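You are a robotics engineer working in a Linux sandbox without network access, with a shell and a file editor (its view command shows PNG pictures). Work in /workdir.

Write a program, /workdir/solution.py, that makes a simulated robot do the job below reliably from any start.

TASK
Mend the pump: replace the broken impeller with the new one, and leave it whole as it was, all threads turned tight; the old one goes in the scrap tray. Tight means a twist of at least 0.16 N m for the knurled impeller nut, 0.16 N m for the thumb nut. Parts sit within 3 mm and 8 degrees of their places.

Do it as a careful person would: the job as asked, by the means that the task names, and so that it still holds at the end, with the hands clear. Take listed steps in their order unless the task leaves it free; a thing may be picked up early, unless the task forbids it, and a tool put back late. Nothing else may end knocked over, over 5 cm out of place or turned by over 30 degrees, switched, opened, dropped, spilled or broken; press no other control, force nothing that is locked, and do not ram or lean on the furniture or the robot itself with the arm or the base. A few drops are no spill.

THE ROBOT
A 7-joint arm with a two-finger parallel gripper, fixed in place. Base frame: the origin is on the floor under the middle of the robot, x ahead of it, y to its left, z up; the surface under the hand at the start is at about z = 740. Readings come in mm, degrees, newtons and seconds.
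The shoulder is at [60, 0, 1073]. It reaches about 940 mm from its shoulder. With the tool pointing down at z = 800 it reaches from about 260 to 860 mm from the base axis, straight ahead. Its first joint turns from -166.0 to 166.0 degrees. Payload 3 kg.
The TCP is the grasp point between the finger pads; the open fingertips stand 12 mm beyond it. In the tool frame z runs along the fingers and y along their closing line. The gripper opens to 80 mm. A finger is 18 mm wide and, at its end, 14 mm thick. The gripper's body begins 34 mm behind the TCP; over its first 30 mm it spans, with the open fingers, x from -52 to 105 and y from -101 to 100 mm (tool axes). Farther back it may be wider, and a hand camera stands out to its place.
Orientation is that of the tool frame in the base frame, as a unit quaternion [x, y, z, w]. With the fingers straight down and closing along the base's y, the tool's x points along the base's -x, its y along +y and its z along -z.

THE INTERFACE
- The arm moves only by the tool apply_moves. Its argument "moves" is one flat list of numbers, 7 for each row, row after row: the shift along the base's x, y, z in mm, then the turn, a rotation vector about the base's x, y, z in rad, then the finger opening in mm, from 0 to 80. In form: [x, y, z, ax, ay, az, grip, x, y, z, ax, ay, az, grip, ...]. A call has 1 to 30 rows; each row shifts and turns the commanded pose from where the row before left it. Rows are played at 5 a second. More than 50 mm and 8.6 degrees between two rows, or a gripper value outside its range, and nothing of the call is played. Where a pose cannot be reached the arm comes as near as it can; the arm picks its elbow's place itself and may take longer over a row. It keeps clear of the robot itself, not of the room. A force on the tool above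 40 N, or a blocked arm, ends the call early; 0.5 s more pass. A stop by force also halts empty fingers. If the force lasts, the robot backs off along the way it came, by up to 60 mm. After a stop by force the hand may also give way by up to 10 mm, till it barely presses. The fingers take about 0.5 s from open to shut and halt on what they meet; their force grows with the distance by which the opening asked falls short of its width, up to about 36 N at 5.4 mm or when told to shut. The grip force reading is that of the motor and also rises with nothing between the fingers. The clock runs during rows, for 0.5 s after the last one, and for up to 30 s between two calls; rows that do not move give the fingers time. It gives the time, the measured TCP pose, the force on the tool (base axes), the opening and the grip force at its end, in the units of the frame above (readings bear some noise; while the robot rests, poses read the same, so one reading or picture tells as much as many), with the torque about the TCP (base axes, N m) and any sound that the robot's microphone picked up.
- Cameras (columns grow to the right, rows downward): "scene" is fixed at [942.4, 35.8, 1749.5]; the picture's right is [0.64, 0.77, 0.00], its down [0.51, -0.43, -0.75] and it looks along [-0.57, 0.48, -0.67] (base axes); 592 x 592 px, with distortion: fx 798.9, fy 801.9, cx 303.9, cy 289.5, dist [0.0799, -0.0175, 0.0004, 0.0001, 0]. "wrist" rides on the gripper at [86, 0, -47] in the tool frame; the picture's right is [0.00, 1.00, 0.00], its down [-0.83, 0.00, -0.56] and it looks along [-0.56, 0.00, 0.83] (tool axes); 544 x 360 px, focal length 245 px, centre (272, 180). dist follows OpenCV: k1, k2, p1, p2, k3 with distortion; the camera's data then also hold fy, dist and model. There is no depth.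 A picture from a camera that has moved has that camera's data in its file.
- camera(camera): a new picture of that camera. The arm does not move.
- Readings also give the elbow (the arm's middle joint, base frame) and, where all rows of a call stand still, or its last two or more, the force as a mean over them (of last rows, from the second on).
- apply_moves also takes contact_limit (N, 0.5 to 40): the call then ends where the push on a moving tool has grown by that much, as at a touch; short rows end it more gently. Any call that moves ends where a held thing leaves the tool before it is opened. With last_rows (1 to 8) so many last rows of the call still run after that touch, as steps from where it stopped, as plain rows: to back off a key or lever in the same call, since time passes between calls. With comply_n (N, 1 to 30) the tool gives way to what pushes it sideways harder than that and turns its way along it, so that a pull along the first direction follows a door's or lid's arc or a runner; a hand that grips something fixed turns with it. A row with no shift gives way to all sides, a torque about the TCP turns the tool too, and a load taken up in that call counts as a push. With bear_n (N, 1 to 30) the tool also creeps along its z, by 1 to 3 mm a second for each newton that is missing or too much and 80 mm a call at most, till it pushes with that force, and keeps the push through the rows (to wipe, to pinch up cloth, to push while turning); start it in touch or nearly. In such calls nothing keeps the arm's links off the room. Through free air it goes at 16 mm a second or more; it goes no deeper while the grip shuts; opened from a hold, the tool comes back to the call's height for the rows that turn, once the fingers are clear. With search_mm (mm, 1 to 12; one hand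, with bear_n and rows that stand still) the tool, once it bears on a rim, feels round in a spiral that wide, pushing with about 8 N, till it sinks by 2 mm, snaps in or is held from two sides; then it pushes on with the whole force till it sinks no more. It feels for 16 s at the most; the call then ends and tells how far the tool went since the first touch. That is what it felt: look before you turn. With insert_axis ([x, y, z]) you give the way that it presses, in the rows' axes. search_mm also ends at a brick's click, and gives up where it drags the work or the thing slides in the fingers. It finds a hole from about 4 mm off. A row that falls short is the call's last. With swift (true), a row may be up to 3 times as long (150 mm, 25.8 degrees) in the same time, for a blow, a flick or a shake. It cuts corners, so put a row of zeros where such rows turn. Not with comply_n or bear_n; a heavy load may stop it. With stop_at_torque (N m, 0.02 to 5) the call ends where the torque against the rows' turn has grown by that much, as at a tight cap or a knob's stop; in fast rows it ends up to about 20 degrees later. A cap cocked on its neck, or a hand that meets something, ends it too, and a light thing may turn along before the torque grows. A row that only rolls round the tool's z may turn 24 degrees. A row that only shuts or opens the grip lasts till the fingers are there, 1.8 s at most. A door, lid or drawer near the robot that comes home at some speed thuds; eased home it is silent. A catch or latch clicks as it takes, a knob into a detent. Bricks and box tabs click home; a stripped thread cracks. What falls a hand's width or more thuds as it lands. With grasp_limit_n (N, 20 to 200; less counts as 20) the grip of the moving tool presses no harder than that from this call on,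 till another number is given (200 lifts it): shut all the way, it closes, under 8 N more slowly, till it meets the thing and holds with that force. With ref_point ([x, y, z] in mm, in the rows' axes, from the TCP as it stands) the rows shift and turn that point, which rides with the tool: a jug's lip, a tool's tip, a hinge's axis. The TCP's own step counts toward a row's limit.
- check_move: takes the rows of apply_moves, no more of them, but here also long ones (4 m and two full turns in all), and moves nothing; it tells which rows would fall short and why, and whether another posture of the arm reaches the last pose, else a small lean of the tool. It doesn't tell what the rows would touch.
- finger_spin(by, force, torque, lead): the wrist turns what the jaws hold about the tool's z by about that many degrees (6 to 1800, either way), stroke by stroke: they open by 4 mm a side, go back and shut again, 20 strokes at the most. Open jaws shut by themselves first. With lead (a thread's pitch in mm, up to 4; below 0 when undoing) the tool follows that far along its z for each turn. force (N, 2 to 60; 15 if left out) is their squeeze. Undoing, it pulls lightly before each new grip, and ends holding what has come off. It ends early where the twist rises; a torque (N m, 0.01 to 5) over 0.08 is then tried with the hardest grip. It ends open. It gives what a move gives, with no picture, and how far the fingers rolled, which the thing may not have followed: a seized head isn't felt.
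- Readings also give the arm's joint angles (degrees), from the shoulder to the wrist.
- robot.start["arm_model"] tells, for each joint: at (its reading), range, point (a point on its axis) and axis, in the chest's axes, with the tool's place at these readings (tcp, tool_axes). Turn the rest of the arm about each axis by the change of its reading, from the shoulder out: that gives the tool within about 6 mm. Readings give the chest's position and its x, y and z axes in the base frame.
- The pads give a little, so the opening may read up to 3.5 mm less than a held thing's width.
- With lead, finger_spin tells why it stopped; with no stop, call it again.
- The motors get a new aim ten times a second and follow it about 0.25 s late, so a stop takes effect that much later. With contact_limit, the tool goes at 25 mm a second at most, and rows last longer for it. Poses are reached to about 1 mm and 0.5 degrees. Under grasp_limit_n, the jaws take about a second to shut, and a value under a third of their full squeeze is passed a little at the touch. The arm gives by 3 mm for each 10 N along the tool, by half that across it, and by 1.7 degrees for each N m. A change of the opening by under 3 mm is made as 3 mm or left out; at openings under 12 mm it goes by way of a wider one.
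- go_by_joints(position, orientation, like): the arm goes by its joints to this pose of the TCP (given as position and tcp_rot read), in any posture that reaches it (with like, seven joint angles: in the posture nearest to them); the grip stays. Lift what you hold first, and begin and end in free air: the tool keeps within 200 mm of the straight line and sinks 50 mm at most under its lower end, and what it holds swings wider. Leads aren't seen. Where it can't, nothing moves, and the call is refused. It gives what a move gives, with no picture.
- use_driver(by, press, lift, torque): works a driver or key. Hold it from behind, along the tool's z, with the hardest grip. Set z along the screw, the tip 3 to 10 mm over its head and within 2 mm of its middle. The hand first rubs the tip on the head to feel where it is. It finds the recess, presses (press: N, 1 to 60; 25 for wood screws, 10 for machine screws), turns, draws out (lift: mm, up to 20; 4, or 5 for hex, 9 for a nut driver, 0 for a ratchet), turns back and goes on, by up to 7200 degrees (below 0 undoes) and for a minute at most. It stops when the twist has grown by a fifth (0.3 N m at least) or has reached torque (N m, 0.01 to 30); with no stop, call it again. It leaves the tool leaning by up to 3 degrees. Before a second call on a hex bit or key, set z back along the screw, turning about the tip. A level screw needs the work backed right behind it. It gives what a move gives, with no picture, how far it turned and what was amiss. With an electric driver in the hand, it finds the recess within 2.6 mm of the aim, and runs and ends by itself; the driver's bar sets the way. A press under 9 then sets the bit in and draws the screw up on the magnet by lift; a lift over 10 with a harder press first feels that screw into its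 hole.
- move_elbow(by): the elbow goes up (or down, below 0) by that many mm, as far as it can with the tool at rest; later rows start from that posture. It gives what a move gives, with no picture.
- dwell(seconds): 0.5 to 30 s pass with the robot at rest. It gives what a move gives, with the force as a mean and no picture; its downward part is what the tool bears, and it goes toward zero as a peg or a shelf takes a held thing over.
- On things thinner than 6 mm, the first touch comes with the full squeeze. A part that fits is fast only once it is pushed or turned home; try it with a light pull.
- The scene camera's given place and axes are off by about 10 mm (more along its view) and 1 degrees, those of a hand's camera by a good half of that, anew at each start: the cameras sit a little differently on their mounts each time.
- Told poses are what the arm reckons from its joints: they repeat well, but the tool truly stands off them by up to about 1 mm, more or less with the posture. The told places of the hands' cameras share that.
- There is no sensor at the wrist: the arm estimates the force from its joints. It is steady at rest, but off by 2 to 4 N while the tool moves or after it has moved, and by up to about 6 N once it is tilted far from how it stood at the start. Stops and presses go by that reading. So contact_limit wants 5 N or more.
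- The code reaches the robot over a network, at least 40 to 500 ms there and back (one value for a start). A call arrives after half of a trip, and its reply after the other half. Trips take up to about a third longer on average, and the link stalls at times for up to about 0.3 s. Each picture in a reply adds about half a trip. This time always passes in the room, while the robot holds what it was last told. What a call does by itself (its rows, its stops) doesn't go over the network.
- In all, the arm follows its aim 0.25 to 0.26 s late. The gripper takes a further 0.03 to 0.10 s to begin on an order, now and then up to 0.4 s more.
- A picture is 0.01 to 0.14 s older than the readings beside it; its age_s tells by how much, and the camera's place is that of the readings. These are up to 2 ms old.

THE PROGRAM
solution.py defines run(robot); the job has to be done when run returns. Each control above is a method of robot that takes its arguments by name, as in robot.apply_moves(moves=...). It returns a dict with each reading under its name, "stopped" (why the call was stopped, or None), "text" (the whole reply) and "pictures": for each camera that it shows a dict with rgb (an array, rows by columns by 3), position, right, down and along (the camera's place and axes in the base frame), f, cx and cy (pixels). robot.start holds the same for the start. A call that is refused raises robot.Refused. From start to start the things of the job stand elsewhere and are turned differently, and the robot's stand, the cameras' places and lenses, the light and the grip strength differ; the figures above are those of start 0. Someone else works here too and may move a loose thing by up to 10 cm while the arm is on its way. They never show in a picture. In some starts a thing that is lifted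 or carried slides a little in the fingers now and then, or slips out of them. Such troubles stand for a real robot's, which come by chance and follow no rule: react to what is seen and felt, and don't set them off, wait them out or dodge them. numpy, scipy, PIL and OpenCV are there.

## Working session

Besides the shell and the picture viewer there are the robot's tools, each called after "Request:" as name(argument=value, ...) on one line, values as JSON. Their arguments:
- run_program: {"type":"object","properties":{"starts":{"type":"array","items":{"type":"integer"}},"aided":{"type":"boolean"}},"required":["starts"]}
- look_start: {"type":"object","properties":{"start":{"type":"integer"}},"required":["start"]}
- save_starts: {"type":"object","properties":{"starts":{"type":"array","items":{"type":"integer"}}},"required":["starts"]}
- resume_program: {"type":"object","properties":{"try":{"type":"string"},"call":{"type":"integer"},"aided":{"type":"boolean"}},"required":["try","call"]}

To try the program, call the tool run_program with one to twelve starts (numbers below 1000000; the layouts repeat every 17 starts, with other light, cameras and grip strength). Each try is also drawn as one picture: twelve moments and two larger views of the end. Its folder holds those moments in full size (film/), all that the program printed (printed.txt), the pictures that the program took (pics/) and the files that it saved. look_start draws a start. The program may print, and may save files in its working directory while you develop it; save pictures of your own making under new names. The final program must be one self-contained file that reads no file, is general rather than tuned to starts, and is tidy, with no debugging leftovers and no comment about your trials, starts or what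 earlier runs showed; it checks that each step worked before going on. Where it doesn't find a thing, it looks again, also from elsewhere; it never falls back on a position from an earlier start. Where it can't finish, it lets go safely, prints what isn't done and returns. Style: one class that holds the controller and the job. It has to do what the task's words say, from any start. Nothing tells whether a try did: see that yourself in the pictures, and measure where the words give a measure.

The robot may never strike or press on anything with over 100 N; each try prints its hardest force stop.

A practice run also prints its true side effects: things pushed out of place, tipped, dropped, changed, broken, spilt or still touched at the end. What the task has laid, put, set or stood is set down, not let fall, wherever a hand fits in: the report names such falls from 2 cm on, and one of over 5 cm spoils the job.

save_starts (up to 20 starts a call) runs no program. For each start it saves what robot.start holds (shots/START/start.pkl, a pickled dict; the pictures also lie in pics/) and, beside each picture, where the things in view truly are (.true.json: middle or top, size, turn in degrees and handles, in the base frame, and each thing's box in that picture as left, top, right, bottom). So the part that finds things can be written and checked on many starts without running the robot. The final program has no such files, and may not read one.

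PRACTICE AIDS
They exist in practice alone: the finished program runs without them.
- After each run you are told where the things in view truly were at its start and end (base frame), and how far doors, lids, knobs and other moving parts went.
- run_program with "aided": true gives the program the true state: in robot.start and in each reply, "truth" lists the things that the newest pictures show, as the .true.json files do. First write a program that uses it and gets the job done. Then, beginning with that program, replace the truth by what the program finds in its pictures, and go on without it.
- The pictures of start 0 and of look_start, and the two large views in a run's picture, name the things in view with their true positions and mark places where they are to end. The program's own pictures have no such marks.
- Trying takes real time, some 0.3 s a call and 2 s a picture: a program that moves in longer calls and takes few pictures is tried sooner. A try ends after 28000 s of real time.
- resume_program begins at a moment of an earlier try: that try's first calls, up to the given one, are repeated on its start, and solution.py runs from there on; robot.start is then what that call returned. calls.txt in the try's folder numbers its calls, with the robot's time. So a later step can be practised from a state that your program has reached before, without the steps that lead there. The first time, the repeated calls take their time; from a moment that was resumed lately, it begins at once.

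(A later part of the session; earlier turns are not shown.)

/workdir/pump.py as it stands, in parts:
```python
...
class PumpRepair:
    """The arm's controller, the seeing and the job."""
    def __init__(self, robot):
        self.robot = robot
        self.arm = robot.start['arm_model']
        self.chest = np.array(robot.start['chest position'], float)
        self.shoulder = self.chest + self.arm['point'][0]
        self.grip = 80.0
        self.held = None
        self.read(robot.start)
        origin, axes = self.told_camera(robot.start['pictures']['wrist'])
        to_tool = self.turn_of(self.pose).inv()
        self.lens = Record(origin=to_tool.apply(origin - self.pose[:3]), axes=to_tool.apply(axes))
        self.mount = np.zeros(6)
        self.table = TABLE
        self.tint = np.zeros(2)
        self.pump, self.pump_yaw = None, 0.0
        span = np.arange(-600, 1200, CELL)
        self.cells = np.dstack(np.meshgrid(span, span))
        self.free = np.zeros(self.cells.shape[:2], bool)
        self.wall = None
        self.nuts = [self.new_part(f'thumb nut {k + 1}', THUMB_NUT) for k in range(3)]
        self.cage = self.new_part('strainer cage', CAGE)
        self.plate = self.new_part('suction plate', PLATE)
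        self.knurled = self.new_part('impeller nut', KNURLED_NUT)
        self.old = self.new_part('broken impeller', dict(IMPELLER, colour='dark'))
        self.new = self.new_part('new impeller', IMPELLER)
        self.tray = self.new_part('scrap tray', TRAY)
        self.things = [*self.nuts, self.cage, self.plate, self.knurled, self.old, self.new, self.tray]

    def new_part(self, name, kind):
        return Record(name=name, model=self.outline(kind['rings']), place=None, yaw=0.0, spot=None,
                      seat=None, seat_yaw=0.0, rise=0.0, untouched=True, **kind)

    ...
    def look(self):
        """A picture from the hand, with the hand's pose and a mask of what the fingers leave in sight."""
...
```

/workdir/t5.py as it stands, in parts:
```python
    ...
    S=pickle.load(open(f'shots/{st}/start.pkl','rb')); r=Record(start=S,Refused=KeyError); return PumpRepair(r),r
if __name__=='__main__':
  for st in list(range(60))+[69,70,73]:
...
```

Request:
run_program(starts=[0,1,2,3,4,5,6,7,8,9,12,14], aided=true)

```text
start 0: the program ran to its end; ended at 589 s after 311 calls; force stops 0; side effects: none; picture: runs/030_start0/film.png
truly, at the start (base frame, mm): new impeller middle [315.0, 517.0, 753.0], turned 45.0 degrees; suction plate middle [200.0, 665.0, 815.0], turned 0.0 degrees; strainer cage middle [200.0, 665.0, 831.0], turned 0.0 degrees; thumb nut middle [200.0, 719.0, 845.0], turned 0.0 degrees; thumb nut middle [153.0, 638.0, 845.0], turned 0.0 degrees; thumb nut middle [247.0, 638.0, 845.0], turned 0.0 degrees; scrap top [395.0, 687.0, 744.0], turned -63.0 degrees
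truly, at the end (base frame, mm): new impeller middle [315.0, 517.0, 753.0], turned 45.0 degrees; suction plate middle [200.0, 665.0, 815.0], turned 0.0 degrees; strainer cage middle [200.0, 665.0, 831.0], turned 0.0 degrees; thumb nut middle [411.0, 545.0, 747.0], turned 31.0 degrees; thumb nut middle [145.0, 500.0, 747.0], turned 52.0 degrees; thumb nut middle [246.0, 485.0, 753.0], turned 70.0 degrees; scrap top [395.0, 687.0, 744.0], turned -63.0 degrees; scrap tray middle [395.0, 687.0, 755.0], turned -63.0 degrees
334.1 heard: thud | stopped in row 7: the held thing left the tool; the commanded pose is now the measured
334 TROUBLE the thumb nut 3 slipped out of the fingers
375 TROUBLE the thumb nut 3 is not in sight
416 TROUBLE the thumb nut 3 is not in sight
458 TROUBLE the thumb nut 3 is not in sight
500 TROUBLE the thumb nut 3 is not in sight
542 TROUBLE the thumb nut 3 is not in sight
584 TROUBLE the thumb nut 3 is not in sight
Stopped: the thumb nut 3 is not in sight. Not done: take off the thumb nut 3; take off the strainer cage; take off the suction plate; take off the impeller nut; take off the broken impeller; fit the new impeller; fit the impeller nut; fit the suction plate; fit the strainer cage; fit the thumb nut 3; fit the thumb nut 2; fit the thumb nut 1.
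t 588.6 pics 77 calls 311

start 1: the program ran to its end; ended at 1144 s after 828 calls; force stops 0; side effects: none; picture: runs/030_start1/film.png
truly, at the start (base frame, mm): new impeller middle [336.0, 539.0, 753.0], turned -78.0 degrees; suction plate middle [0.0, 615.0, 815.0], turned 0.0 degrees; strainer cage middle [0.0, 615.0, 831.0], turned 0.0 degrees; thumb nut middle [0.0, 669.0, 845.0], turned 0.0 degrees; thumb nut middle [-47.0, 588.0, 845.0], turned 0.0 degrees; thumb nut middle [47.0, 588.0, 845.0], turned 0.0 degrees; scrap top [186.0, 565.0, 744.0], turned -19.0 degrees; scrap tray middle [186.0, 565.0, 755.0], turned -19.0 degrees
truly, at the end (base frame, mm): new impeller middle [0.0, 615.0, 800.0], turned -121.0 degrees; suction plate middle [0.0, 614.0, 815.0], turned 0.0 degrees; strainer cage middle [-197.0, 637.0, 761.0], turned -1.0 degrees; knurled impeller nut middle [0.0, 615.0, 821.0], turned 159.0 degrees; thumb nut middle [112.0, 451.0, 747.0], turned 39.0 degrees; thumb nut middle [-49.0, 451.0, 747.0], turned 41.0 degrees; thumb nut middle [41.0, 450.0, 747.0], turned 53.0 degrees; broken impeller middle [189.0, 563.0, 757.0], turned 2.0 degrees; scrap top [186.0, 565.0, 744.0], turned -19.0 degrees; leaflet middle [103.0, 870.0, 873.0], turned 8.0 degrees
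804 TROUBLE the strainer cage needs a new grip
819 TROUBLE the strainer cage slipped out of the fingers
833 TROUBLE the strainer cage slipped out of the fingers
910 TROUBLE the strainer cage needs a new grip
987 TROUBLE the strainer cage needs a new grip
1056 TROUBLE the strainer cage needs a new grip
1139 TROUBLE the strainer cage needs a new grip
Stopped: the strainer cage needs a new grip. Not done: fit the strainer cage; fit the thumb nut 3; fit the thumb nut 2; fit the thumb nut 1.
t 1144.2 pics 123 calls 828

start 2: the program ran to its end; ended at 1430 s after 950 calls; force stops 0; side effects: none; picture: runs/030_start2/film.png
truly, at the start (base frame, mm): new impeller middle [182.0, 569.0, 753.0], turned 136.0 degrees; suction plate middle [50.0, 715.0, 815.0], turned 0.0 degrees; strainer cage middle [50.0, 715.0, 831.0], turned 0.0 degrees; thumb nut middle [50.0, 769.0, 845.0], turned 0.0 degrees; thumb nut middle [3.0, 688.0, 845.0], turned 0.0 degrees; thumb nut middle [97.0, 688.0, 845.0], turned 0.0 degrees; scrap top [254.0, 759.0, 744.0], turned -177.0 degrees
truly, at the end (base frame, mm): new impeller middle [50.0, 715.0, 800.0], turned 119.0 degrees; suction plate middle [50.0, 715.0, 815.0], turned 0.0 degrees; strainer cage middle [-151.0, 655.0, 761.0], turned 39.0 degrees; knurled impeller nut middle [50.0, 715.0, 821.0], turned -172.0 degrees; thumb nut middle [-70.0, 556.0, 747.0], turned 62.0 degrees; thumb nut middle [24.0, 545.0, 747.0], turned 50.0 degrees; thumb nut middle [240.0, 636.0, 747.0], turned 39.0 degrees; broken impeller middle [252.0, 750.0, 757.0], turned 1.0 degrees; scrap top [254.0, 759.0, 744.0], turned -177.0 degrees
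628 slid new impeller [-1.3, 0.0, 26.9, 2.1]
910 TROUBLE the strainer cage needs a new grip
990 TROUBLE the strainer cage needs a new grip
1079 TROUBLE the strainer cage needs a new grip
1169 TROUBLE the strainer cage needs a new grip
1255 TROUBLE the strainer cage needs a new grip
1344 TROUBLE the strainer cage needs a new grip
1423 TROUBLE the strainer cage needs a new grip
Stopped: the strainer cage needs a new grip. Not done: fit the strainer cage; fit the thumb nut 3; fit the thumb nut 2; fit the thumb nut 1.
t 1429.5 pics 143 calls 950

start 3: the program ran to its end; ended at 1357 s after 981 calls; force stops 0; side effects: none; picture: runs/030_start3/film.png
truly, at the start (base frame, mm): new impeller middle [393.0, 600.0, 753.0], turned 91.0 degrees; suction plate middle [200.0, 715.0, 815.0], turned 0.0 degrees; strainer cage middle [200.0, 715.0, 831.0], turned 0.0 degrees; thumb nut middle [200.0, 769.0, 845.0], turned 0.0 degrees; thumb nut middle [153.0, 688.0, 845.0], turned 0.0 degrees; thumb nut middle [247.0, 688.0, 845.0], turned 0.0 degrees; scrap top [396.0, 786.0, 744.0], turned -29.0 degrees
truly, at the end (base frame, mm): new impeller middle [200.0, 715.0, 800.0], turned 59.0 degrees; suction plate middle [200.0, 716.0, 815.0], turned 0.0 degrees; strainer cage middle [-6.0, 684.0, 761.0], turned 34.0 degrees; knurled impeller nut middle [200.0, 715.0, 821.0], turned -139.0 degrees; thumb nut middle [80.0, 555.0, 747.0], turned 60.0 degrees; thumb nut middle [305.0, 550.0, 747.0], turned 36.0 degrees; thumb nut middle [10.0, 565.0, 747.0], turned 74.0 degrees; broken impeller middle [390.0, 769.0, 757.0], turned -8.0 degrees; scrap top [396.0, 786.0, 744.0], turned -29.0 degrees
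388 slid suction plate [0.1, 0.0, 24.8, -0.1]
586 slid new impeller [-2.1, 0.0, 26.7, 4.0]
602 slid new impeller [-1.8, 0.0, 25.7, 5.0]
620 slid new impeller [-0.6, 0.0, 24.9, 3.8]
638 TROUBLE the new impeller is not seen on its seat
669.9 heard: thud | stopped in row 1: the held thing left the tool; the commanded pose is now the measured
670 TROUBLE the impeller nut slipped out of the fingers
688.8 heard: thud | stopped in row 7: the held thing left the tool; the commanded pose is now the measured
689 TROUBLE the impeller nut slipped out of the fingers
718 slid impeller nut [8.7, 0.0, 16.9, -21.0]
726 TROUBLE the impeller nut needs a new grip
744 TROUBLE the impeller nut slipped out of the fingers
914 slid suction plate [0.3, 0.0, 22.9, -0.2]
1002 TROUBLE the strainer cage needs a new grip
1083 TROUBLE the strainer cage needs a new grip
1162 TROUBLE the strainer cage needs a new grip
1179 TROUBLE the strainer cage slipped out of the fingers
1264 TROUBLE the strainer cage needs a new grip
1332 slid strainer cage [0.2, 0.0, 44.0, -0.3]
1339 TROUBLE the strainer cage needs a new grip
1352 TROUBLE the strainer cage slipped out of the fingers
Stopped: the strainer cage slipped out of the fingers. Not done: fit the strainer cage; fit the thumb nut 3; fit the thumb nut 2; fit the thumb nut 1.
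t 1357.1 pics 141 calls 981

start 4: the program ran to its end; ended at 1302 s after 975 calls; force stops 0; side effects: none; picture: runs/030_start4/film.png
truly, at the start (base frame, mm): new impeller middle [317.0, 569.0, 753.0], turned 128.0 degrees; suction plate middle [150.0, 665.0, 815.0], turned 0.0 degrees; strainer cage middle [150.0, 665.0, 831.0], turned 0.0 degrees; thumb nut middle [150.0, 719.0, 845.0], turned 0.0 degrees; thumb nut middle [103.0, 638.0, 845.0], turned 0.0 degrees; thumb nut middle [197.0, 638.0, 845.0], turned 0.0 degrees; scrap top [384.0, 739.0, 744.0], turned -4.0 degrees
truly, at the end (base frame, mm): new impeller middle [150.0, 665.0, 800.0], turned 116.0 degrees; suction plate middle [150.0, 665.0, 815.0], turned 0.0 degrees; strainer cage middle [-50.0, 656.0, 761.0], turned 32.0 degrees; knurled impeller nut middle [150.0, 665.0, 821.0], turned 142.0 degrees; thumb nut middle [30.0, 505.0, 747.0], turned 66.0 degrees; thumb nut middle [-34.0, 535.0, 747.0], turned 60.0 degrees; thumb nut middle [250.0, 500.0, 747.0], turned 44.0 degrees; broken impeller middle [377.0, 727.0, 757.0], turned -9.0 degrees; scrap top [384.0, 738.0, 744.0], turned -4.0 degrees; leaflet middle [248.0, 922.0, 873.0], turned -1.0 degrees
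519 slid broken impeller [-1.3, 0.0, 29.2, -1.1]
754 TROUBLE the fingers missed the suction plate
866 TROUBLE the strainer cage needs a new grip
939 TROUBLE the strainer cage needs a new grip
1012 TROUBLE the strainer cage needs a new grip
1084 TROUBLE the strainer cage needs a new grip
1154 TROUBLE the strainer cage needs a new grip
1232 TROUBLE the strainer cage needs a new grip
1296 TROUBLE the strainer cage needs a new grip
Stopped: the strainer cage needs a new grip. Not done: fit the strainer cage; fit the thumb nut 3; fit the thumb nut 2; fit the thumb nut 1.
t 1301.7 pics 144 calls 975

start 5: the program ran to its end; ended at 990 s after 483 calls; force stops 0; side effects: none; picture: runs/030_start5/film.png
truly, at the start (base frame, mm): new impeller middle [264.0, 509.0, 753.0], turned 27.0 degrees; suction plate middle [100.0, 615.0, 815.0], turned 0.0 degrees; strainer cage middle [100.0, 615.0, 831.0], turned 0.0 degrees; thumb nut middle [100.0, 669.0, 845.0], turned 0.0 degrees; thumb nut middle [53.0, 588.0, 845.0], turned 0.0 degrees; thumb nut middle [147.0, 588.0, 845.0], turned 0.0 degrees; scrap top [295.0, 667.0, 744.0], turned 25.0 degrees
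truly, at the end (base frame, mm): 
668 TROUBLE the new impeller slipped out of the fingers
693 TROUBLE the new impeller slipped out of the fingers
750 TROUBLE the new impeller is not in sight
808 TROUBLE the new impeller is not in sight
866 TROUBLE the new impeller is not in sight
926 TROUBLE the new impeller is not in sight
984 TROUBLE the new impeller is not in sight
Stopped: the new impeller is not in sight. Not done: fit the new impeller; fit the impeller nut; fit the suction plate; fit the strainer cage; fit the thumb nut 3; fit the thumb nut 2; fit the thumb nut 1.
t 989.4 pics 99 calls 483

start 6: the program ran to its end; ended at 1654 s after 1092 calls; force stops 0; side effects: none; picture: runs/030_start6/film.png
truly, at the start (base frame, mm): new impeller middle [124.0, 760.0, 753.0], turned 17.0 degrees; suction plate middle [50.0, 615.0, 815.0], turned 0.0 degrees; strainer cage middle [50.0, 615.0, 831.0], turned 0.0 degrees; thumb nut middle [50.0, 669.0, 845.0], turned 0.0 degrees; thumb nut middle [3.0, 588.0, 845.0], turned 0.0 degrees; thumb nut middle [97.0, 588.0, 845.0], turned 0.0 degrees; scrap top [292.0, 619.0, 744.0], turned 121.0 degrees; scrap tray middle [292.0, 619.0, 755.0], turned 121.0 degrees
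truly, at the end (base frame, mm): new impeller middle [50.0, 615.0, 800.0], turned 180.0 degrees; suction plate middle [50.0, 615.0, 815.0], turned 0.0 degrees; strainer cage middle [-145.0, 655.0, 761.0], turned -5.0 degrees; knurled impeller nut middle [50.0, 615.0, 821.0], turned 139.0 degrees; thumb nut middle [210.0, 495.0, 747.0], turned 32.0 degrees; thumb nut middle [159.0, 449.0, 747.0], turned 34.0 degrees; thumb nut middle [-20.0, 449.0, 747.0], turned 49.0 degrees; broken impeller middle [292.0, 620.0, 757.0], turned -6.0 degrees; scrap top [292.0, 619.0, 744.0], turned 121.0 degrees; leaflet middle [141.0, 951.0, 873.0], turned -2.0 degrees
724 TROUBLE the broken impeller does not come off
822 TROUBLE the new impeller needs a new grip
1109 TROUBLE the strainer cage needs a new grip
1194 TROUBLE the strainer cage needs a new grip
1285 TROUBLE the strainer cage needs a new grip
1367 TROUBLE the strainer cage needs a new grip
1467 TROUBLE the strainer cage needs a new grip
1556 TROUBLE the strainer cage needs a new grip
1647 TROUBLE the strainer cage needs a new grip
Stopped: the strainer cage needs a new grip. Not done: fit the strainer cage; fit the thumb nut 3; fit the thumb nut 2; fit the thumb nut 1.
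t 1654.0 pics 147 calls 1092

start 7: the program ran to its end; ended at 1352 s after 1001 calls; force stops 0; side effects: none; picture: runs/030_start7/film.png
truly, at the start (base frame, mm): new impeller middle [244.0, 584.0, 753.0], turned 44.0 degrees; suction plate middle [150.0, 715.0, 815.0], turned 0.0 degrees; strainer cage middle [150.0, 715.0, 831.0], turned 0.0 degrees; thumb nut middle [150.0, 769.0, 845.0], turned 0.0 degrees; thumb nut middle [103.0, 688.0, 845.0], turned 0.0 degrees; thumb nut middle [197.0, 688.0, 845.0], turned 0.0 degrees; scrap top [352.0, 743.0, 744.0], turned -21.0 degrees
truly, at the end (base frame, mm): new impeller middle [150.0, 715.0, 800.0], turned -2.0 degrees; suction plate middle [150.0, 716.0, 815.0], turned 0.0 degrees; strainer cage middle [-51.0, 681.0, 761.0], turned 32.0 degrees; knurled impeller nut middle [150.0, 715.0, 821.0], turned 116.0 degrees; thumb nut middle [29.0, 555.0, 747.0], turned 62.0 degrees; thumb nut middle [-41.0, 555.0, 747.0], turned 57.0 degrees; thumb nut middle [99.0, 546.0, 747.0], turned 60.0 degrees
847 TROUBLE the strainer cage needs a new grip
927 TROUBLE the strainer cage needs a new grip
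1010 TROUBLE the strainer cage needs a new grip
1090 TROUBLE the strainer cage needs a new grip
1178 TROUBLE the strainer cage needs a new grip
1256 TROUBLE the strainer cage needs a new grip
1346 TROUBLE the strainer cage needs a new grip
Stopped: the strainer cage needs a new grip. Not done: fit the strainer cage; fit the thumb nut 3; fit the thumb nut 2; fit the thumb nut 1.
t 1352.0 pics 143 calls 1001

start 8: the program ran to its end; ended at 1130 s after 900 calls; force stops 0; side effects: none; picture: runs/030_start8/film.png
truly, at the start (base frame, mm): new impeller middle [257.0, 452.0, 753.0], turned 115.0 degrees; suction plate middle [50.0, 615.0, 815.0], turned 0.0 degrees; strainer cage middle [50.0, 615.0, 831.0], turned 0.0 degrees; thumb nut middle [50.0, 669.0, 845.0], turned 0.0 degrees; thumb nut middle [3.0, 588.0, 845.0], turned 0.0 degrees; thumb nut middle [97.0, 588.0, 845.0], turned 0.0 degrees; scrap top [245.0, 662.0, 744.0], turned -105.0 degrees; scrap tray middle [245.0, 662.0, 755.0], turned -105.0 degrees
truly, at the end (base frame, mm): new impeller middle [50.0, 615.0, 800.0], turned 119.0 degrees; suction plate middle [50.0, 615.0, 815.0], turned 0.0 degrees; strainer cage middle [-150.0, 645.0, 761.0], turned -5.0 degrees; knurled impeller nut middle [50.0, 615.0, 821.0], turned 138.0 degrees; thumb nut middle [161.0, 450.0, 747.0], turned -9.0 degrees; thumb nut middle [225.0, 541.0, 747.0], turned 15.0 degrees; thumb nut middle [-9.0, 446.0, 747.0], turned 51.0 degrees; broken impeller middle [243.0, 663.0, 757.0], turned -1.0 degrees
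337 slid strainer cage [0.1, 0.0, 42.9, -0.1]
457 slid impeller nut [-0.3, 0.0, 18.1, 0.0]
509.4 heard: thud | stopped in row 6: the held thing left the tool; the commanded pose is now the measured
509 TROUBLE the new impeller slipped out of the fingers
756 TROUBLE the strainer cage needs a new grip
833 TROUBLE the strainer cage needs a new grip
844 TROUBLE the strainer cage slipped out of the fingers
912.8 heard: thud | stopped in row 6: the held thing left the tool; the commanded pose is now the measured
913 TROUBLE the strainer cage slipped out of the fingers
978 slid strainer cage [1.5, 0.0, 41.4, -2.2]
986 TROUBLE the strainer cage needs a new grip
1002 slid strainer cage [0.3, 0.0, 44.9, -0.2]
1006 slid strainer cage [0.3, 0.0, 44.9, -0.2]
1012 slid strainer cage [0.3, 0.0, 44.9, -0.2]
1017 slid strainer cage [0.3, 0.0, 44.9, -0.2]
1024 slid strainer cage [0.3, 0.0, 44.9, -0.2]
1028 slid strainer cage [0.3, 0.0, 44.9, -0.2]
1035 slid strainer cage [0.3, 0.0, 44.9, -0.2]
1042 slid strainer cage [0.3, 0.0, 44.9, -0.2]
1050 slid strainer cage [0.3, 0.0, 44.9, -0.2]
1057 TROUBLE the strainer cage needs a new grip
1125 TROUBLE the strainer cage needs a new grip
Stopped: the strainer cage needs a new grip. Not done: fit the strainer cage; fit the thumb nut 3; fit the thumb nut 2; fit the thumb nut 1.
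t 1130.3 pics 131 calls 900

start 9: the program ran to its end; ended at 1437 s after 1142 calls; force stops 0; side effects: none; picture: runs/030_start9/film.png
truly, at the start (base frame, mm): new impeller middle [411.0, 507.0, 753.0], turned 38.0 degrees; suction plate middle [470.0, 329.0, 815.0], turned -45.0 degrees; strainer cage middle [470.0, 329.0, 831.0], turned -45.0 degrees; thumb nut middle [508.0, 367.0, 845.0], turned -45.0 degrees; thumb nut middle [418.0, 343.0, 845.0], turned -45.0 degrees; thumb nut middle [484.0, 277.0, 845.0], turned -45.0 degrees; scrap top [695.0, 106.0, 744.0], turned 20.0 degrees
truly, at the end (base frame, mm): new impeller middle [470.0, 329.0, 800.0], turned -105.0 degrees; suction plate middle [470.0, 329.0, 815.0], turned -45.0 degrees; strainer cage middle [281.0, 430.0, 761.0], turned -20.0 degrees; knurled impeller nut middle [470.0, 329.0, 821.0], turned 99.0 degrees; thumb nut middle [316.0, 551.0, 747.0], turned 16.0 degrees; thumb nut middle [366.0, 601.0, 747.0], turned 37.0 degrees
367 TROUBLE the suction plate slipped out of the fingers
684 TROUBLE the new impeller slipped out of the fingers
697 TROUBLE the new impeller slipped out of the fingers
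741 TROUBLE the fingers missed the impeller nut
989 slid strainer cage [0.3, 0.0, 47.3, -0.3]
996 TROUBLE the strainer cage needs a new grip
1068 TROUBLE the strainer cage needs a new grip
1135 slid strainer cage [0.1, 0.0, 45.3, -0.1]
1142 TROUBLE the strainer cage needs a new grip
1208 slid strainer cage [-0.2, 0.0, 45.2, -0.2]
1215 TROUBLE the strainer cage needs a new grip
1289 TROUBLE the strainer cage needs a new grip
1363 TROUBLE the strainer cage needs a new grip
1432 TROUBLE the strainer cage needs a new grip
Stopped: the strainer cage needs a new grip. Not done: fit the strainer cage; fit the thumb nut 3; fit the thumb nut 2; fit the thumb nut 1.
t 1437.4 pics 149 calls 1142

start 12: the program ran to its end; ended at 374 s after 205 calls; force stops 0; side effects: rw foot on the floor; picture: runs/030_start12/film.png
truly, at the start (base frame, mm): new impeller middle [113.0, 442.0, 753.0], turned -173.0 degrees; suction plate middle [150.0, 565.0, 815.0], turned 0.0 degrees; strainer cage middle [150.0, 565.0, 831.0], turned 0.0 degrees; thumb nut middle [150.0, 619.0, 845.0], turned 0.0 degrees; thumb nut middle [103.0, 538.0, 845.0], turned 0.0 degrees; thumb nut middle [197.0, 538.0, 845.0], turned 0.0 degrees; scrap top [386.0, 628.0, 744.0], turned -28.0 degrees
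truly, at the end (base frame, mm): new impeller middle [114.0, 443.0, 753.0], turned -173.0 degrees; suction plate middle [150.0, 565.0, 815.0], turned 0.0 degrees; strainer cage middle [150.0, 565.0, 831.0], turned 0.0 degrees; thumb nut middle [103.0, 538.0, 845.0], turned 0.0 degrees; thumb nut middle [197.0, 538.0, 845.0], turned 0.0 degrees; leaflet middle [64.0, 818.0, 873.0], turned 2.0 degrees
119.3 heard: thud | stopped in row 10: the held thing left the tool; the commanded pose is now the measure
119 TROUBLE the thumb nut 1 slipped out of the fingers
121.1 heard: thud
160 TROUBLE the thumb nut 1 is not in sight
202 TROUBLE the thumb nut 1 is not in sight
244 TROUBLE the thumb nut 1 is not in sight
286 TROUBLE the thumb nut 1 is not in sight
328 TROUBLE the thumb nut 1 is not in sight
370 TROUBLE the thumb nut 1 is not in sight
Stopped: the thumb nut 1 is not in sight. Not done: take off the thumb nut 1; take off the thumb nut 2; take off the thumb nut 3; take off the strainer cage; take off the suction plate; take off the impeller nut; take off the broken impeller; fit the new impeller; fit the impeller nut; fit the suction plate; fit the strainer cage; fit the thumb nut 3; fit the thumb nut 2; fit the thumb nut 1.
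t 374.3 pics 67 calls 205

start 14: the program ran to its end; ended at 1241 s after 959 calls; force stops 0; side effects: none; picture: runs/030_start14/film.png
truly, at the start (base frame, mm): new impeller middle [361.0, 593.0, 753.0], turned -104.0 degrees; suction plate middle [200.0, 715.0, 815.0], turned 0.0 degrees; strainer cage middle [200.0, 715.0, 831.0], turned 0.0 degrees; thumb nut middle [200.0, 769.0, 845.0], turned 0.0 degrees; thumb nut middle [153.0, 688.0, 845.0], turned 0.0 degrees; thumb nut middle [247.0, 688.0, 845.0], turned 0.0 degrees; scrap top [401.0, 781.0, 744.0], turned 21.0 degrees
truly, at the end (base frame, mm): new impeller middle [200.0, 715.0, 800.0], turned -120.0 degrees; suction plate middle [200.0, 716.0, 815.0], turned 0.0 degrees; strainer cage middle [-10.0, 685.0, 761.0], turned 15.0 degrees; knurled impeller nut middle [200.0, 715.0, 821.0], turned 150.0 degrees; thumb nut middle [80.0, 555.0, 747.0], turned 61.0 degrees; thumb nut middle [10.0, 565.0, 747.0], turned 67.0 degrees; thumb nut middle [270.0, 549.0, 747.0], turned 33.0 degrees; broken impeller middle [399.0, 767.0, 757.0], turned -9.0 degrees; scrap top [401.0, 781.0, 744.0], turned 21.0 degrees; leaflet middle [175.0, 1002.0, 873.0], turned 7.0 degrees
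366 slid suction plate [0.3, 0.0, 23.5, 0.1]
800 TROUBLE the strainer cage needs a new grip
865 TROUBLE the strainer cage needs a new grip
932 TROUBLE the strainer cage needs a new grip
1031 TROUBLE the strainer cage needs a new grip
1100 TROUBLE the strainer cage needs a new grip
1166 TROUBLE the strainer cage needs a new grip
1236 TROUBLE the strainer cage needs a new grip
Stopped: the strainer cage needs a new grip. Not done: fit the strainer cage; fit the thumb nut 3; fit the thumb nut 2; fit the thumb nut 1.
t 1241.3 pics 143 calls 959
```

```bash
cd /workdir; awk '/>put_on suction plate/{p=1} p' runs/030_start7/log.txt | grep -v ">settle" | cut -c1-250 | awk '/>slip_on/{c++} c>=1 && c<=2' | grep -v " 1r " | head -62
```

```text
  >slip_on suction plate
    #428 751.30 7r [-224.7, 135.1, 0.0] a13 g0  -> (149.90 714.80 888.60) F (1.10 0.80 -4.40) Tz 0.01 w 40.70 gf 33.50 j3 -11.50 
    #430 LOOK 57 [150.1, 714.1, 880.1, 90.6, 0.3, -0.2]
    grip suction plate state [-0.0, 0.0, 18.8, 0.0, -90.5] slide 0.00 first ([0.2, -0.2, 18.4, 0.2, -90.3] 0.77) fits (([0.2, -0.2, 18.5, 0.2, -90.3] 0.71))  truth [149.0, 715.0, 861.5] yaw 0.0 tilt 0 err [1.2, -0.8, -0.2]
    >sink suction plate [150.5, 714.7, 823.7, 90.4, 0.0, 0.0]
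      #434 757.80 11r [0.0, 0.0, -12.8] a0 g0 {'contact_limit': 5.5} -> (150.80 714.60 857.60) F (-0.20 0.40 -5.40) Tz 0.17 w 40.70 gf 34.30 j3 -10.60 
      #435 761.90 17r [0.0, 0.0, -40.5] a0 g0 {'contact_limit': 8} -> (150.60 714.90 823.60) F (1.00 0.10 -4.40) Tz 0.09 w 40.70 gf 33.90 j3 -11.50 stopped in row 17: the force on the tool changed by as much as was asked; the commanded pose now lies 
  #437 764.20 3r [0.0, 0.0, 55.3] a0 g55  -> (150.50 714.60 878.60) F (1.00 0.50 -1.70) Tz 0.07 w 54.70 gf 0.10 j3 -11.70 
  #439 LOOK 58 [150.9, 728.2, 897.7, 90.4, -0.2, -0.0]
  seat suction plate True ([150.7, 715.4, 805.1] 0.42 0.75) d [0.2, 0.7, 0.1] dyaw 0.13 truth [150.0, 716.0, 805.5] yaw 0.0 tilt 0 err [0.7, -0.6, -0.4]
STEP 11 call 439 time 765.10 None 
>put_on strainer cage
  >pick strainer cage
    #440 767.20 6r [-205.1, -34.7, -19.3] a17 g48  -> (-54.80 693.70 879.00) F (-0.80 0.40 -0.40) Tz 0.07 w 47.80 gf 0.00 j3 -6.00 
    #442 LOOK 59 [-54.5, 693.6, 855.8, 107.2, 0.2, -0.1]
    search strainer cage view59 R 10 ([-50.3, 680.5, 738.8] 23.96 0.91) truth [-51.0, 681.0, 739.5] yaw 24.0 tilt 0 err [0.7, -0.5, -0.7] t 0.15
    >reach_down strainer cage [-50.3, 680.5, 781.3, 107.4, 0.0, 0.0]
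      #444 770.80 2r [0.1, 0.1, -56.4] a0 g48  -> (-49.70 680.00 799.80) F (0.50 0.50 -2.60) Tz 0.10 w 47.80 gf 0.10 j3 -5.40 
      #445 772.20 4r [0.0, 0.0, -17.5] a0 g48 {'contact_limit': 8} -> (-49.50 680.90 782.80) F (-0.30 0.70 -1.20) Tz 0.20 w 47.80 gf 0.10 j3 -5.00 
    #452 LOOK 60 [-49.8, 680.1, 780.7, 107.2, -0.2, -0.3]
    grip strainer cage state [-0.7, 0.0, 41.9, 0.0, -83.3] slide 0.00 first ([-0.7, -0.0, 41.9, 0.5, -83.3] 0.91) fits (([-0.7, -0.0, 41.9, 0.5, -83.3] 0.91))  truth [-51.0, 681.0, 740.5] yaw 24.0 tilt 0 err [1.2, -0.4, -1.7]
    #453 780.10 6r [0.0, 0.0, 130.9] a0 g0  -> (-50.30 679.80 911.60) F (1.00 -0.80 -1.30) Tz -0.04 w 33.10 gf 34.00 j3 -6.60 
  >slip_on strainer cage
    #454 781.90 6r [200.9, 33.3, 0.1] a-17 g0  -> (151.20 714.60 912.20) F (-1.50 -0.40 -2.20) Tz 0.07 w 33.10 gf 33.80 j3 -11.40 
    #456 LOOK 61 [151.0, 712.9, 902.4, 90.5, 0.1, -0.1]
    grip strainer cage state [-0.7, 0.0, 41.9, 0.0, -83.3] slide 0.00 first ([-0.7, -0.0, 41.9, 0.5, -83.3] 0.91) fits (([-0.7, -0.0, 41.9, 0.5, -83.2] 0.86))  truth [150.0, 714.0, 861.5] yaw 7.0 tilt 0 err [1.1, -0.3, -1.0]
    >sink strainer cage [150.8, 713.4, 850.8, 90.2, 0.0, 0.0]
      #458 786.30 11r [0.0, 0.0, -13.1] a0 g0 {'contact_limit': 5.5} -> (150.80 713.90 889.80) F (-1.20 0.00 -1.90) Tz 0.06 w 33.10 gf 33.80 j3 -12.40 stopped in row 8: the force on the tool changed by as much as was asked; the commanded pose now lie
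    #459 787.50 2r [0.0, -0.5, 4.5] a-0 g0  -> (150.90 713.20 894.00) F (-1.40 0.60 -3.60) Tz 0.11 w 33.10 gf 33.70 j3 -12.50 
    #460 LOOK 62 [150.9, 713.2, 894.0, 90.0, 0.0, -0.2]
    grip strainer cage state [-0.7, 0.0, 41.9, 0.0, -83.3] slide 0.00 first ([-0.7, -0.0, 41.9, 0.5, -83.3] 0.91) fits (([-0.5, -0.1, 41.9, 0.1, -83.1] 0.88))  truth [150.0, 714.0, 853.5] yaw 7.0 tilt 0 err [1.0, -0.1, -1.4]
    >sink strainer cage [150.8, 713.4, 850.8, 90.2, 0.0, 0.0]
      #462 790.60 11r [0.0, 0.0, -13.0] a0 g0 {'contact_limit': 5.5} -> (150.90 713.30 889.80) F (-1.20 -0.10 -1.60) Tz 0.14 w 33.10 gf 33.80 j3 -12.30 stopped in row 7: the force on the tool changed by as much as was asked; the commanded pose now li
    #463 791.70 2r [-0.1, 0.1, 4.5] a0 g0  -> (150.80 712.90 894.30) F (-1.10 -0.70 -3.10) Tz 0.04 w 33.10 gf 34.00 j3 -12.40 
    #464 LOOK 63 [150.8, 712.9, 894.3, 90.0, 0.0, -0.2]
    grip strainer cage state [-0.7, 0.0, 41.9, 0.0, -83.3] slide 0.00 first ([-0.7, -0.0, 41.9, 0.5, -83.3] 0.91) fits (([-0.4, -0.1, 41.9, 0.1, -83.1] 0.88))  truth [150.0, 714.0, 853.5] yaw 7.0 tilt 0 err [0.9, -0.4, -1.1]
    >sink strainer cage [150.8, 714.3, 850.8, 90.2, 0.0, 0.0]
      #466 795.10 11r [0.0, 0.0, -13.0] a0 g0 {'contact_limit': 5.5} -> (150.60 715.20 890.10) F (-1.20 -0.90 -2.80) Tz 0.08 w 33.10 gf 34.60 j3 -11.90 stopped in row 8: the force on the tool changed by as much as was asked; the commanded pose now li
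    #467 796.10 2r [0.2, -0.9, 4.2] a0 g0  -> (151.20 714.20 894.30) F (-1.50 -1.00 -5.10) Tz 0.03 w 33.10 gf 34.40 j3 -12.10 
    #468 LOOK 64 [151.2, 714.2, 894.3, 90.5, 0.0, -0.2]
    grip strainer cage state [-0.7, 0.0, 41.9, 0.0, -83.3] slide 0.00 first ([-0.7, -0.0, 41.9, 0.5, -83.3] 0.91) fits (([-0.4, -0.1, 41.9, 0.0, -83.0] 0.89))  truth [150.0, 715.0, 853.5] yaw 7.0 tilt 0 err [1.3, -0.1, -1.1]
    >sink strainer cage [150.8, 712.5, 850.8, 90.2, 0.0, 0.0]
      #474 803.00 12r [0.0, 0.0, -13.4] a0 g0 {'contact_limit': 5.5} -> (150.40 712.60 889.60) F (-1.00 -1.80 -3.40) Tz 0.15 w 33.10 gf 33.40 j3 -11.80 stopped in row 8: the force on the tool changed by as much as was asked; the commanded pose now li
    #475 804.00 2r [0.4, -0.1, 4.7] a0 g0  -> (151.20 711.70 894.80) F (-1.30 -1.60 -3.90) Tz 0.04 w 33.10 gf 34.10 j3 -11.80 
    #476 LOOK 65 [151.2, 711.7, 894.8, 90.1, 0.0, -0.0]
    grip strainer cage state [-0.7, 0.0, 41.9, 0.0, -83.3] slide 0.00 first ([-0.7, -0.0, 41.9, 0.5, -83.3] 0.91) fits (([-0.4, -0.1, 41.9, 0.1, -82.9] 0.87))  truth [150.0, 713.0, 854.5] yaw 7.0 tilt 0 err [1.2, -0.6, -1.6]
    >sink strainer cage [149.9, 713.4, 850.8, 90.7, 0.0, 0.0]
      #480 808.90 11r [0.0, 0.0, -13.0] a0 g0 {'contact_limit': 5.5} -> (149.70 713.60 890.00) F (-1.30 -1.30 -3.00) Tz 0.13 w 33.10 gf 33.80 j3 -11.50 stopped in row 7: the force on the tool changed by as much as was asked; the commanded pose now li
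    #481 810.00 2r [0.2, -0.2, 4.3] a0 g0  -> (149.70 712.40 893.60) F (-1.50 -1.10 -3.40) Tz 0.06 w 33.10 gf 33.80 j3 -11.50 
    #482 LOOK 66 [149.7, 712.4, 893.6, 90.6, -0.2, -0.0]
    grip strainer cage state [-0.7, 0.0, 41.9, 0.0, -83.3] slide 0.00 first ([-0.7, -0.0, 41.9, 0.5, -83.3] 0.91) fits (([-0.5, -0.1, 41.9, 0.1, -82.8] 0.90))  truth [149.0, 714.0, 852.5] yaw 7.0 tilt 0 err [0.7, -1.0, -0.8]
    >sink strainer cage [151.7, 713.4, 850.8, 89.7, 0.0, 0.0]
      #486 815.20 12r [0.0, 0.0, -13.2] a0 g0 {'contact_limit': 5.5} -> (151.90 713.50 889.70) F (-0.30 -0.90 -2.00) Tz 0.18 w 33.10 gf 34.50 j3 -11.40 stopped in row 8: the force on the tool changed by as much as was asked; the commanded pose now li
    #487 816.30 2r [-0.2, -0.1, 4.6] a0 g0  -> (151.90 713.40 893.80) F (-0.20 -0.50 -2.90) Tz 0.09 w 33.10 gf 33.60 j3 -11.40 
    #488 LOOK 67 [151.9, 713.4, 893.8, 89.6, -0.2, 0.0]
    grip strainer cage state [-0.7, 0.0, 41.9, 0.0, -83.3] slide 0.00 first ([-0.7, -0.0, 41.9, 0.5, -83.3] 0.91) fits (([-0.5, -0.1, 41.9, 0.1, -82.8] 0.88))  truth [151.0, 715.0, 853.5] yaw 6.0 tilt 0 err [0.9, -1.0, -1.6]
    >sink strainer cage [150.8, 715.2, 850.8, 91.2, 0.0, 0.0]
      #494 823.00 11r [0.0, 0.0, -12.8] a0 g0 {'contact_limit': 5.5} -> (150.80 715.60 889.60) F (1.10 -0.10 -1.20) Tz 0.03 w 33.10 gf 34.30 j3 -10.70 stopped in row 8: the force on the tool changed by as much as was asked; the commanded pose now lie
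    #495 824.00 2r [0.0, -0.4, 4.7] a-0 g0  -> (150.80 715.50 894.30) F (0.40 0.70 -3.10) Tz 0.13 w 33.10 gf 34.10 j3 -10.80 
    #496 LOOK 68 [150.8, 715.5, 894.3, 90.9, 0.0, -0.0]
    grip strainer cage state [-0.7, 0.0, 41.9, 0.0, -83.3] slide 0.00 first ([-0.7, -0.0, 41.9, 0.5, -83.3] 0.91) fits (([-0.5, -0.1, 41.8, 0.3, -82.8] 0.89))  truth [150.0, 717.0, 853.5] yaw 8.0 tilt 0 err [0.8, -0.8, -1.1]
    >sink strainer cage [150.9, 711.6, 850.8, 89.2, 0.0, 0.0]
```

```bash
cd /workdir && grep -h "^  seat " runs/030_start{1,2,3,4,6,7,8,9,14}/log.txt | grep -E "cage" | cut -c1-130 | head -12; cat > lv.py <<'EOF'
import pickle,sys,cv2,numpy as np
from pump import *
def load(run,n):
    d=pickle.load(open(f'runs/{run}/L{int(n):03d}.pkl','rb')); d['pic']['rgb']=cv2.imdecode(d['pic']['rgb'],1)[...,::-1].copy(); return d
_S=pickle.load(open('shots/0/start.pkl','rb'))
def restore(run,n,state=None):
    d=load(run,n); r=Record(start=_S,Refused=KeyError,camera=lambda camera:{'pictures':{'wrist':d['pic']}}); P=PumpRepair(r)
    if state:
        st=pickle.load(open(f'runs/{run}/state{state:02d}.pkl','rb')); P.free,P.wall=st['free'],st['wall']
        for a,b in zip(P.things,st['things']):
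            for k in ('place','yaw','spot','seat','seat_yaw','rise','untouched'): setattr(a,k,getattr(b,k))
    for k in ('width','mount','tint','table','pump','pump_yaw','pose'): setattr(P,k,d[k])
    P.lens=Record(**d['lens']); v=P.look(); v.rgb=d['pic']['rgb']; return P,v,d
def tile(ims,n,out='v/a.png'):
    h=max(i.shape[0] for i in ims);w=max(i.shape[1] for i in ims)
    L=[np.pad(i,((0,h-i.shape[0]),(0,w-i.shape[1]),(0,0))) for i in ims]
    while len(L)%n: L.append(np.zeros_like(L[0]))
    cv2.imwrite(out,np.vstack([np.hstack(L[i:i+n]) for i in range(0,len(L),n)]))
if __name__=='__main__':
    ims=[]
    for a in sys.argv[3:]:
        run,ns=a.split(':')
        for n in ns.split(','):
            P,v,d=restore(run,n); im=v.rgb[...,::-1].copy(); cs,_=cv2.findContours((v.sight>0).astype(np.uint8),cv2.RETR_LIST,cv2.CHAIN_APPROX_SIMPLE); cv2.drawContours(im,cs,-1,(255,0,255),1)
            im=cv2.resize(im,None,fx=float(sys.argv[2]),fy=float(sys.argv[2]),interpolation=cv2.INTER_CUBIC); cv2.putText(im,f'{run} {n}',(5,16),0,.5,(0,255,255),1); ims.append(im)
    tile(ims,int(sys.argv[1]))
EOF
grep -B1 "seat strainer" runs/030_start7/log.txt | grep LOOK; python3 lv.py 3 1 030_start7:27,59,62
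```

```text
  seat strainer cage True ([-1.0, 615.0, 809.5] -7.07 0.69) d [0.1, 0.5, 0.0] dyaw -7.13 truth [0.0, 615.0, 809.5] yaw 0.0 tilt 0 
  seat strainer cage True ([49.9, 714.7, 809.7] 6.02 0.70) d [-0.2, -0.0, -0.6] dyaw 6.06 truth [50.0, 715.0, 809.5] yaw 0.0 tilt 
  seat strainer cage True ([199.9, 715.1, 809.9] 6.74 0.66) d [0.1, 0.1, -0.1] dyaw 6.55 truth [200.0, 715.0, 809.5] yaw 0.0 tilt 
  seat strainer cage True ([150.3, 664.7, 809.3] 6.33 0.65) d [0.4, 0.0, -0.2] dyaw 6.23 truth [150.0, 665.0, 809.5] yaw 0.0 tilt 
  seat strainer cage True ([50.0, 615.3, 810.5] -7.07 0.71) d [0.2, -0.1, -0.2] dyaw -6.88 truth [50.0, 615.0, 809.5] yaw 0.0 tilt
  seat strainer cage True ([150.8, 714.1, 808.5] 6.89 0.71) d [0.3, -0.1, -0.5] dyaw 6.60 truth [150.0, 715.0, 809.5] yaw 0.0 tilt
  seat strainer cage True ([49.9, 614.8, 809.0] -6.66 0.67) d [0.3, 0.1, -0.4] dyaw -7.01 truth [50.0, 615.0, 809.5] yaw 0.0 tilt 
  seat strainer cage True ([469.3, 328.3, 807.9] -51.82 0.68) d [-0.2, -0.0, -0.6] dyaw -7.12 truth [470.0, 329.0, 809.5] yaw -45.
  seat strainer cage True ([200.0, 716.2, 808.4] -8.26 0.63) d [0.4, 0.7, -0.4] dyaw -7.09 truth [200.0, 716.0, 809.5] yaw 0.0 til
  #179 LOOK 27 [150.3, 728.3, 926.3, 90.4, -0.0, 0.5]
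```

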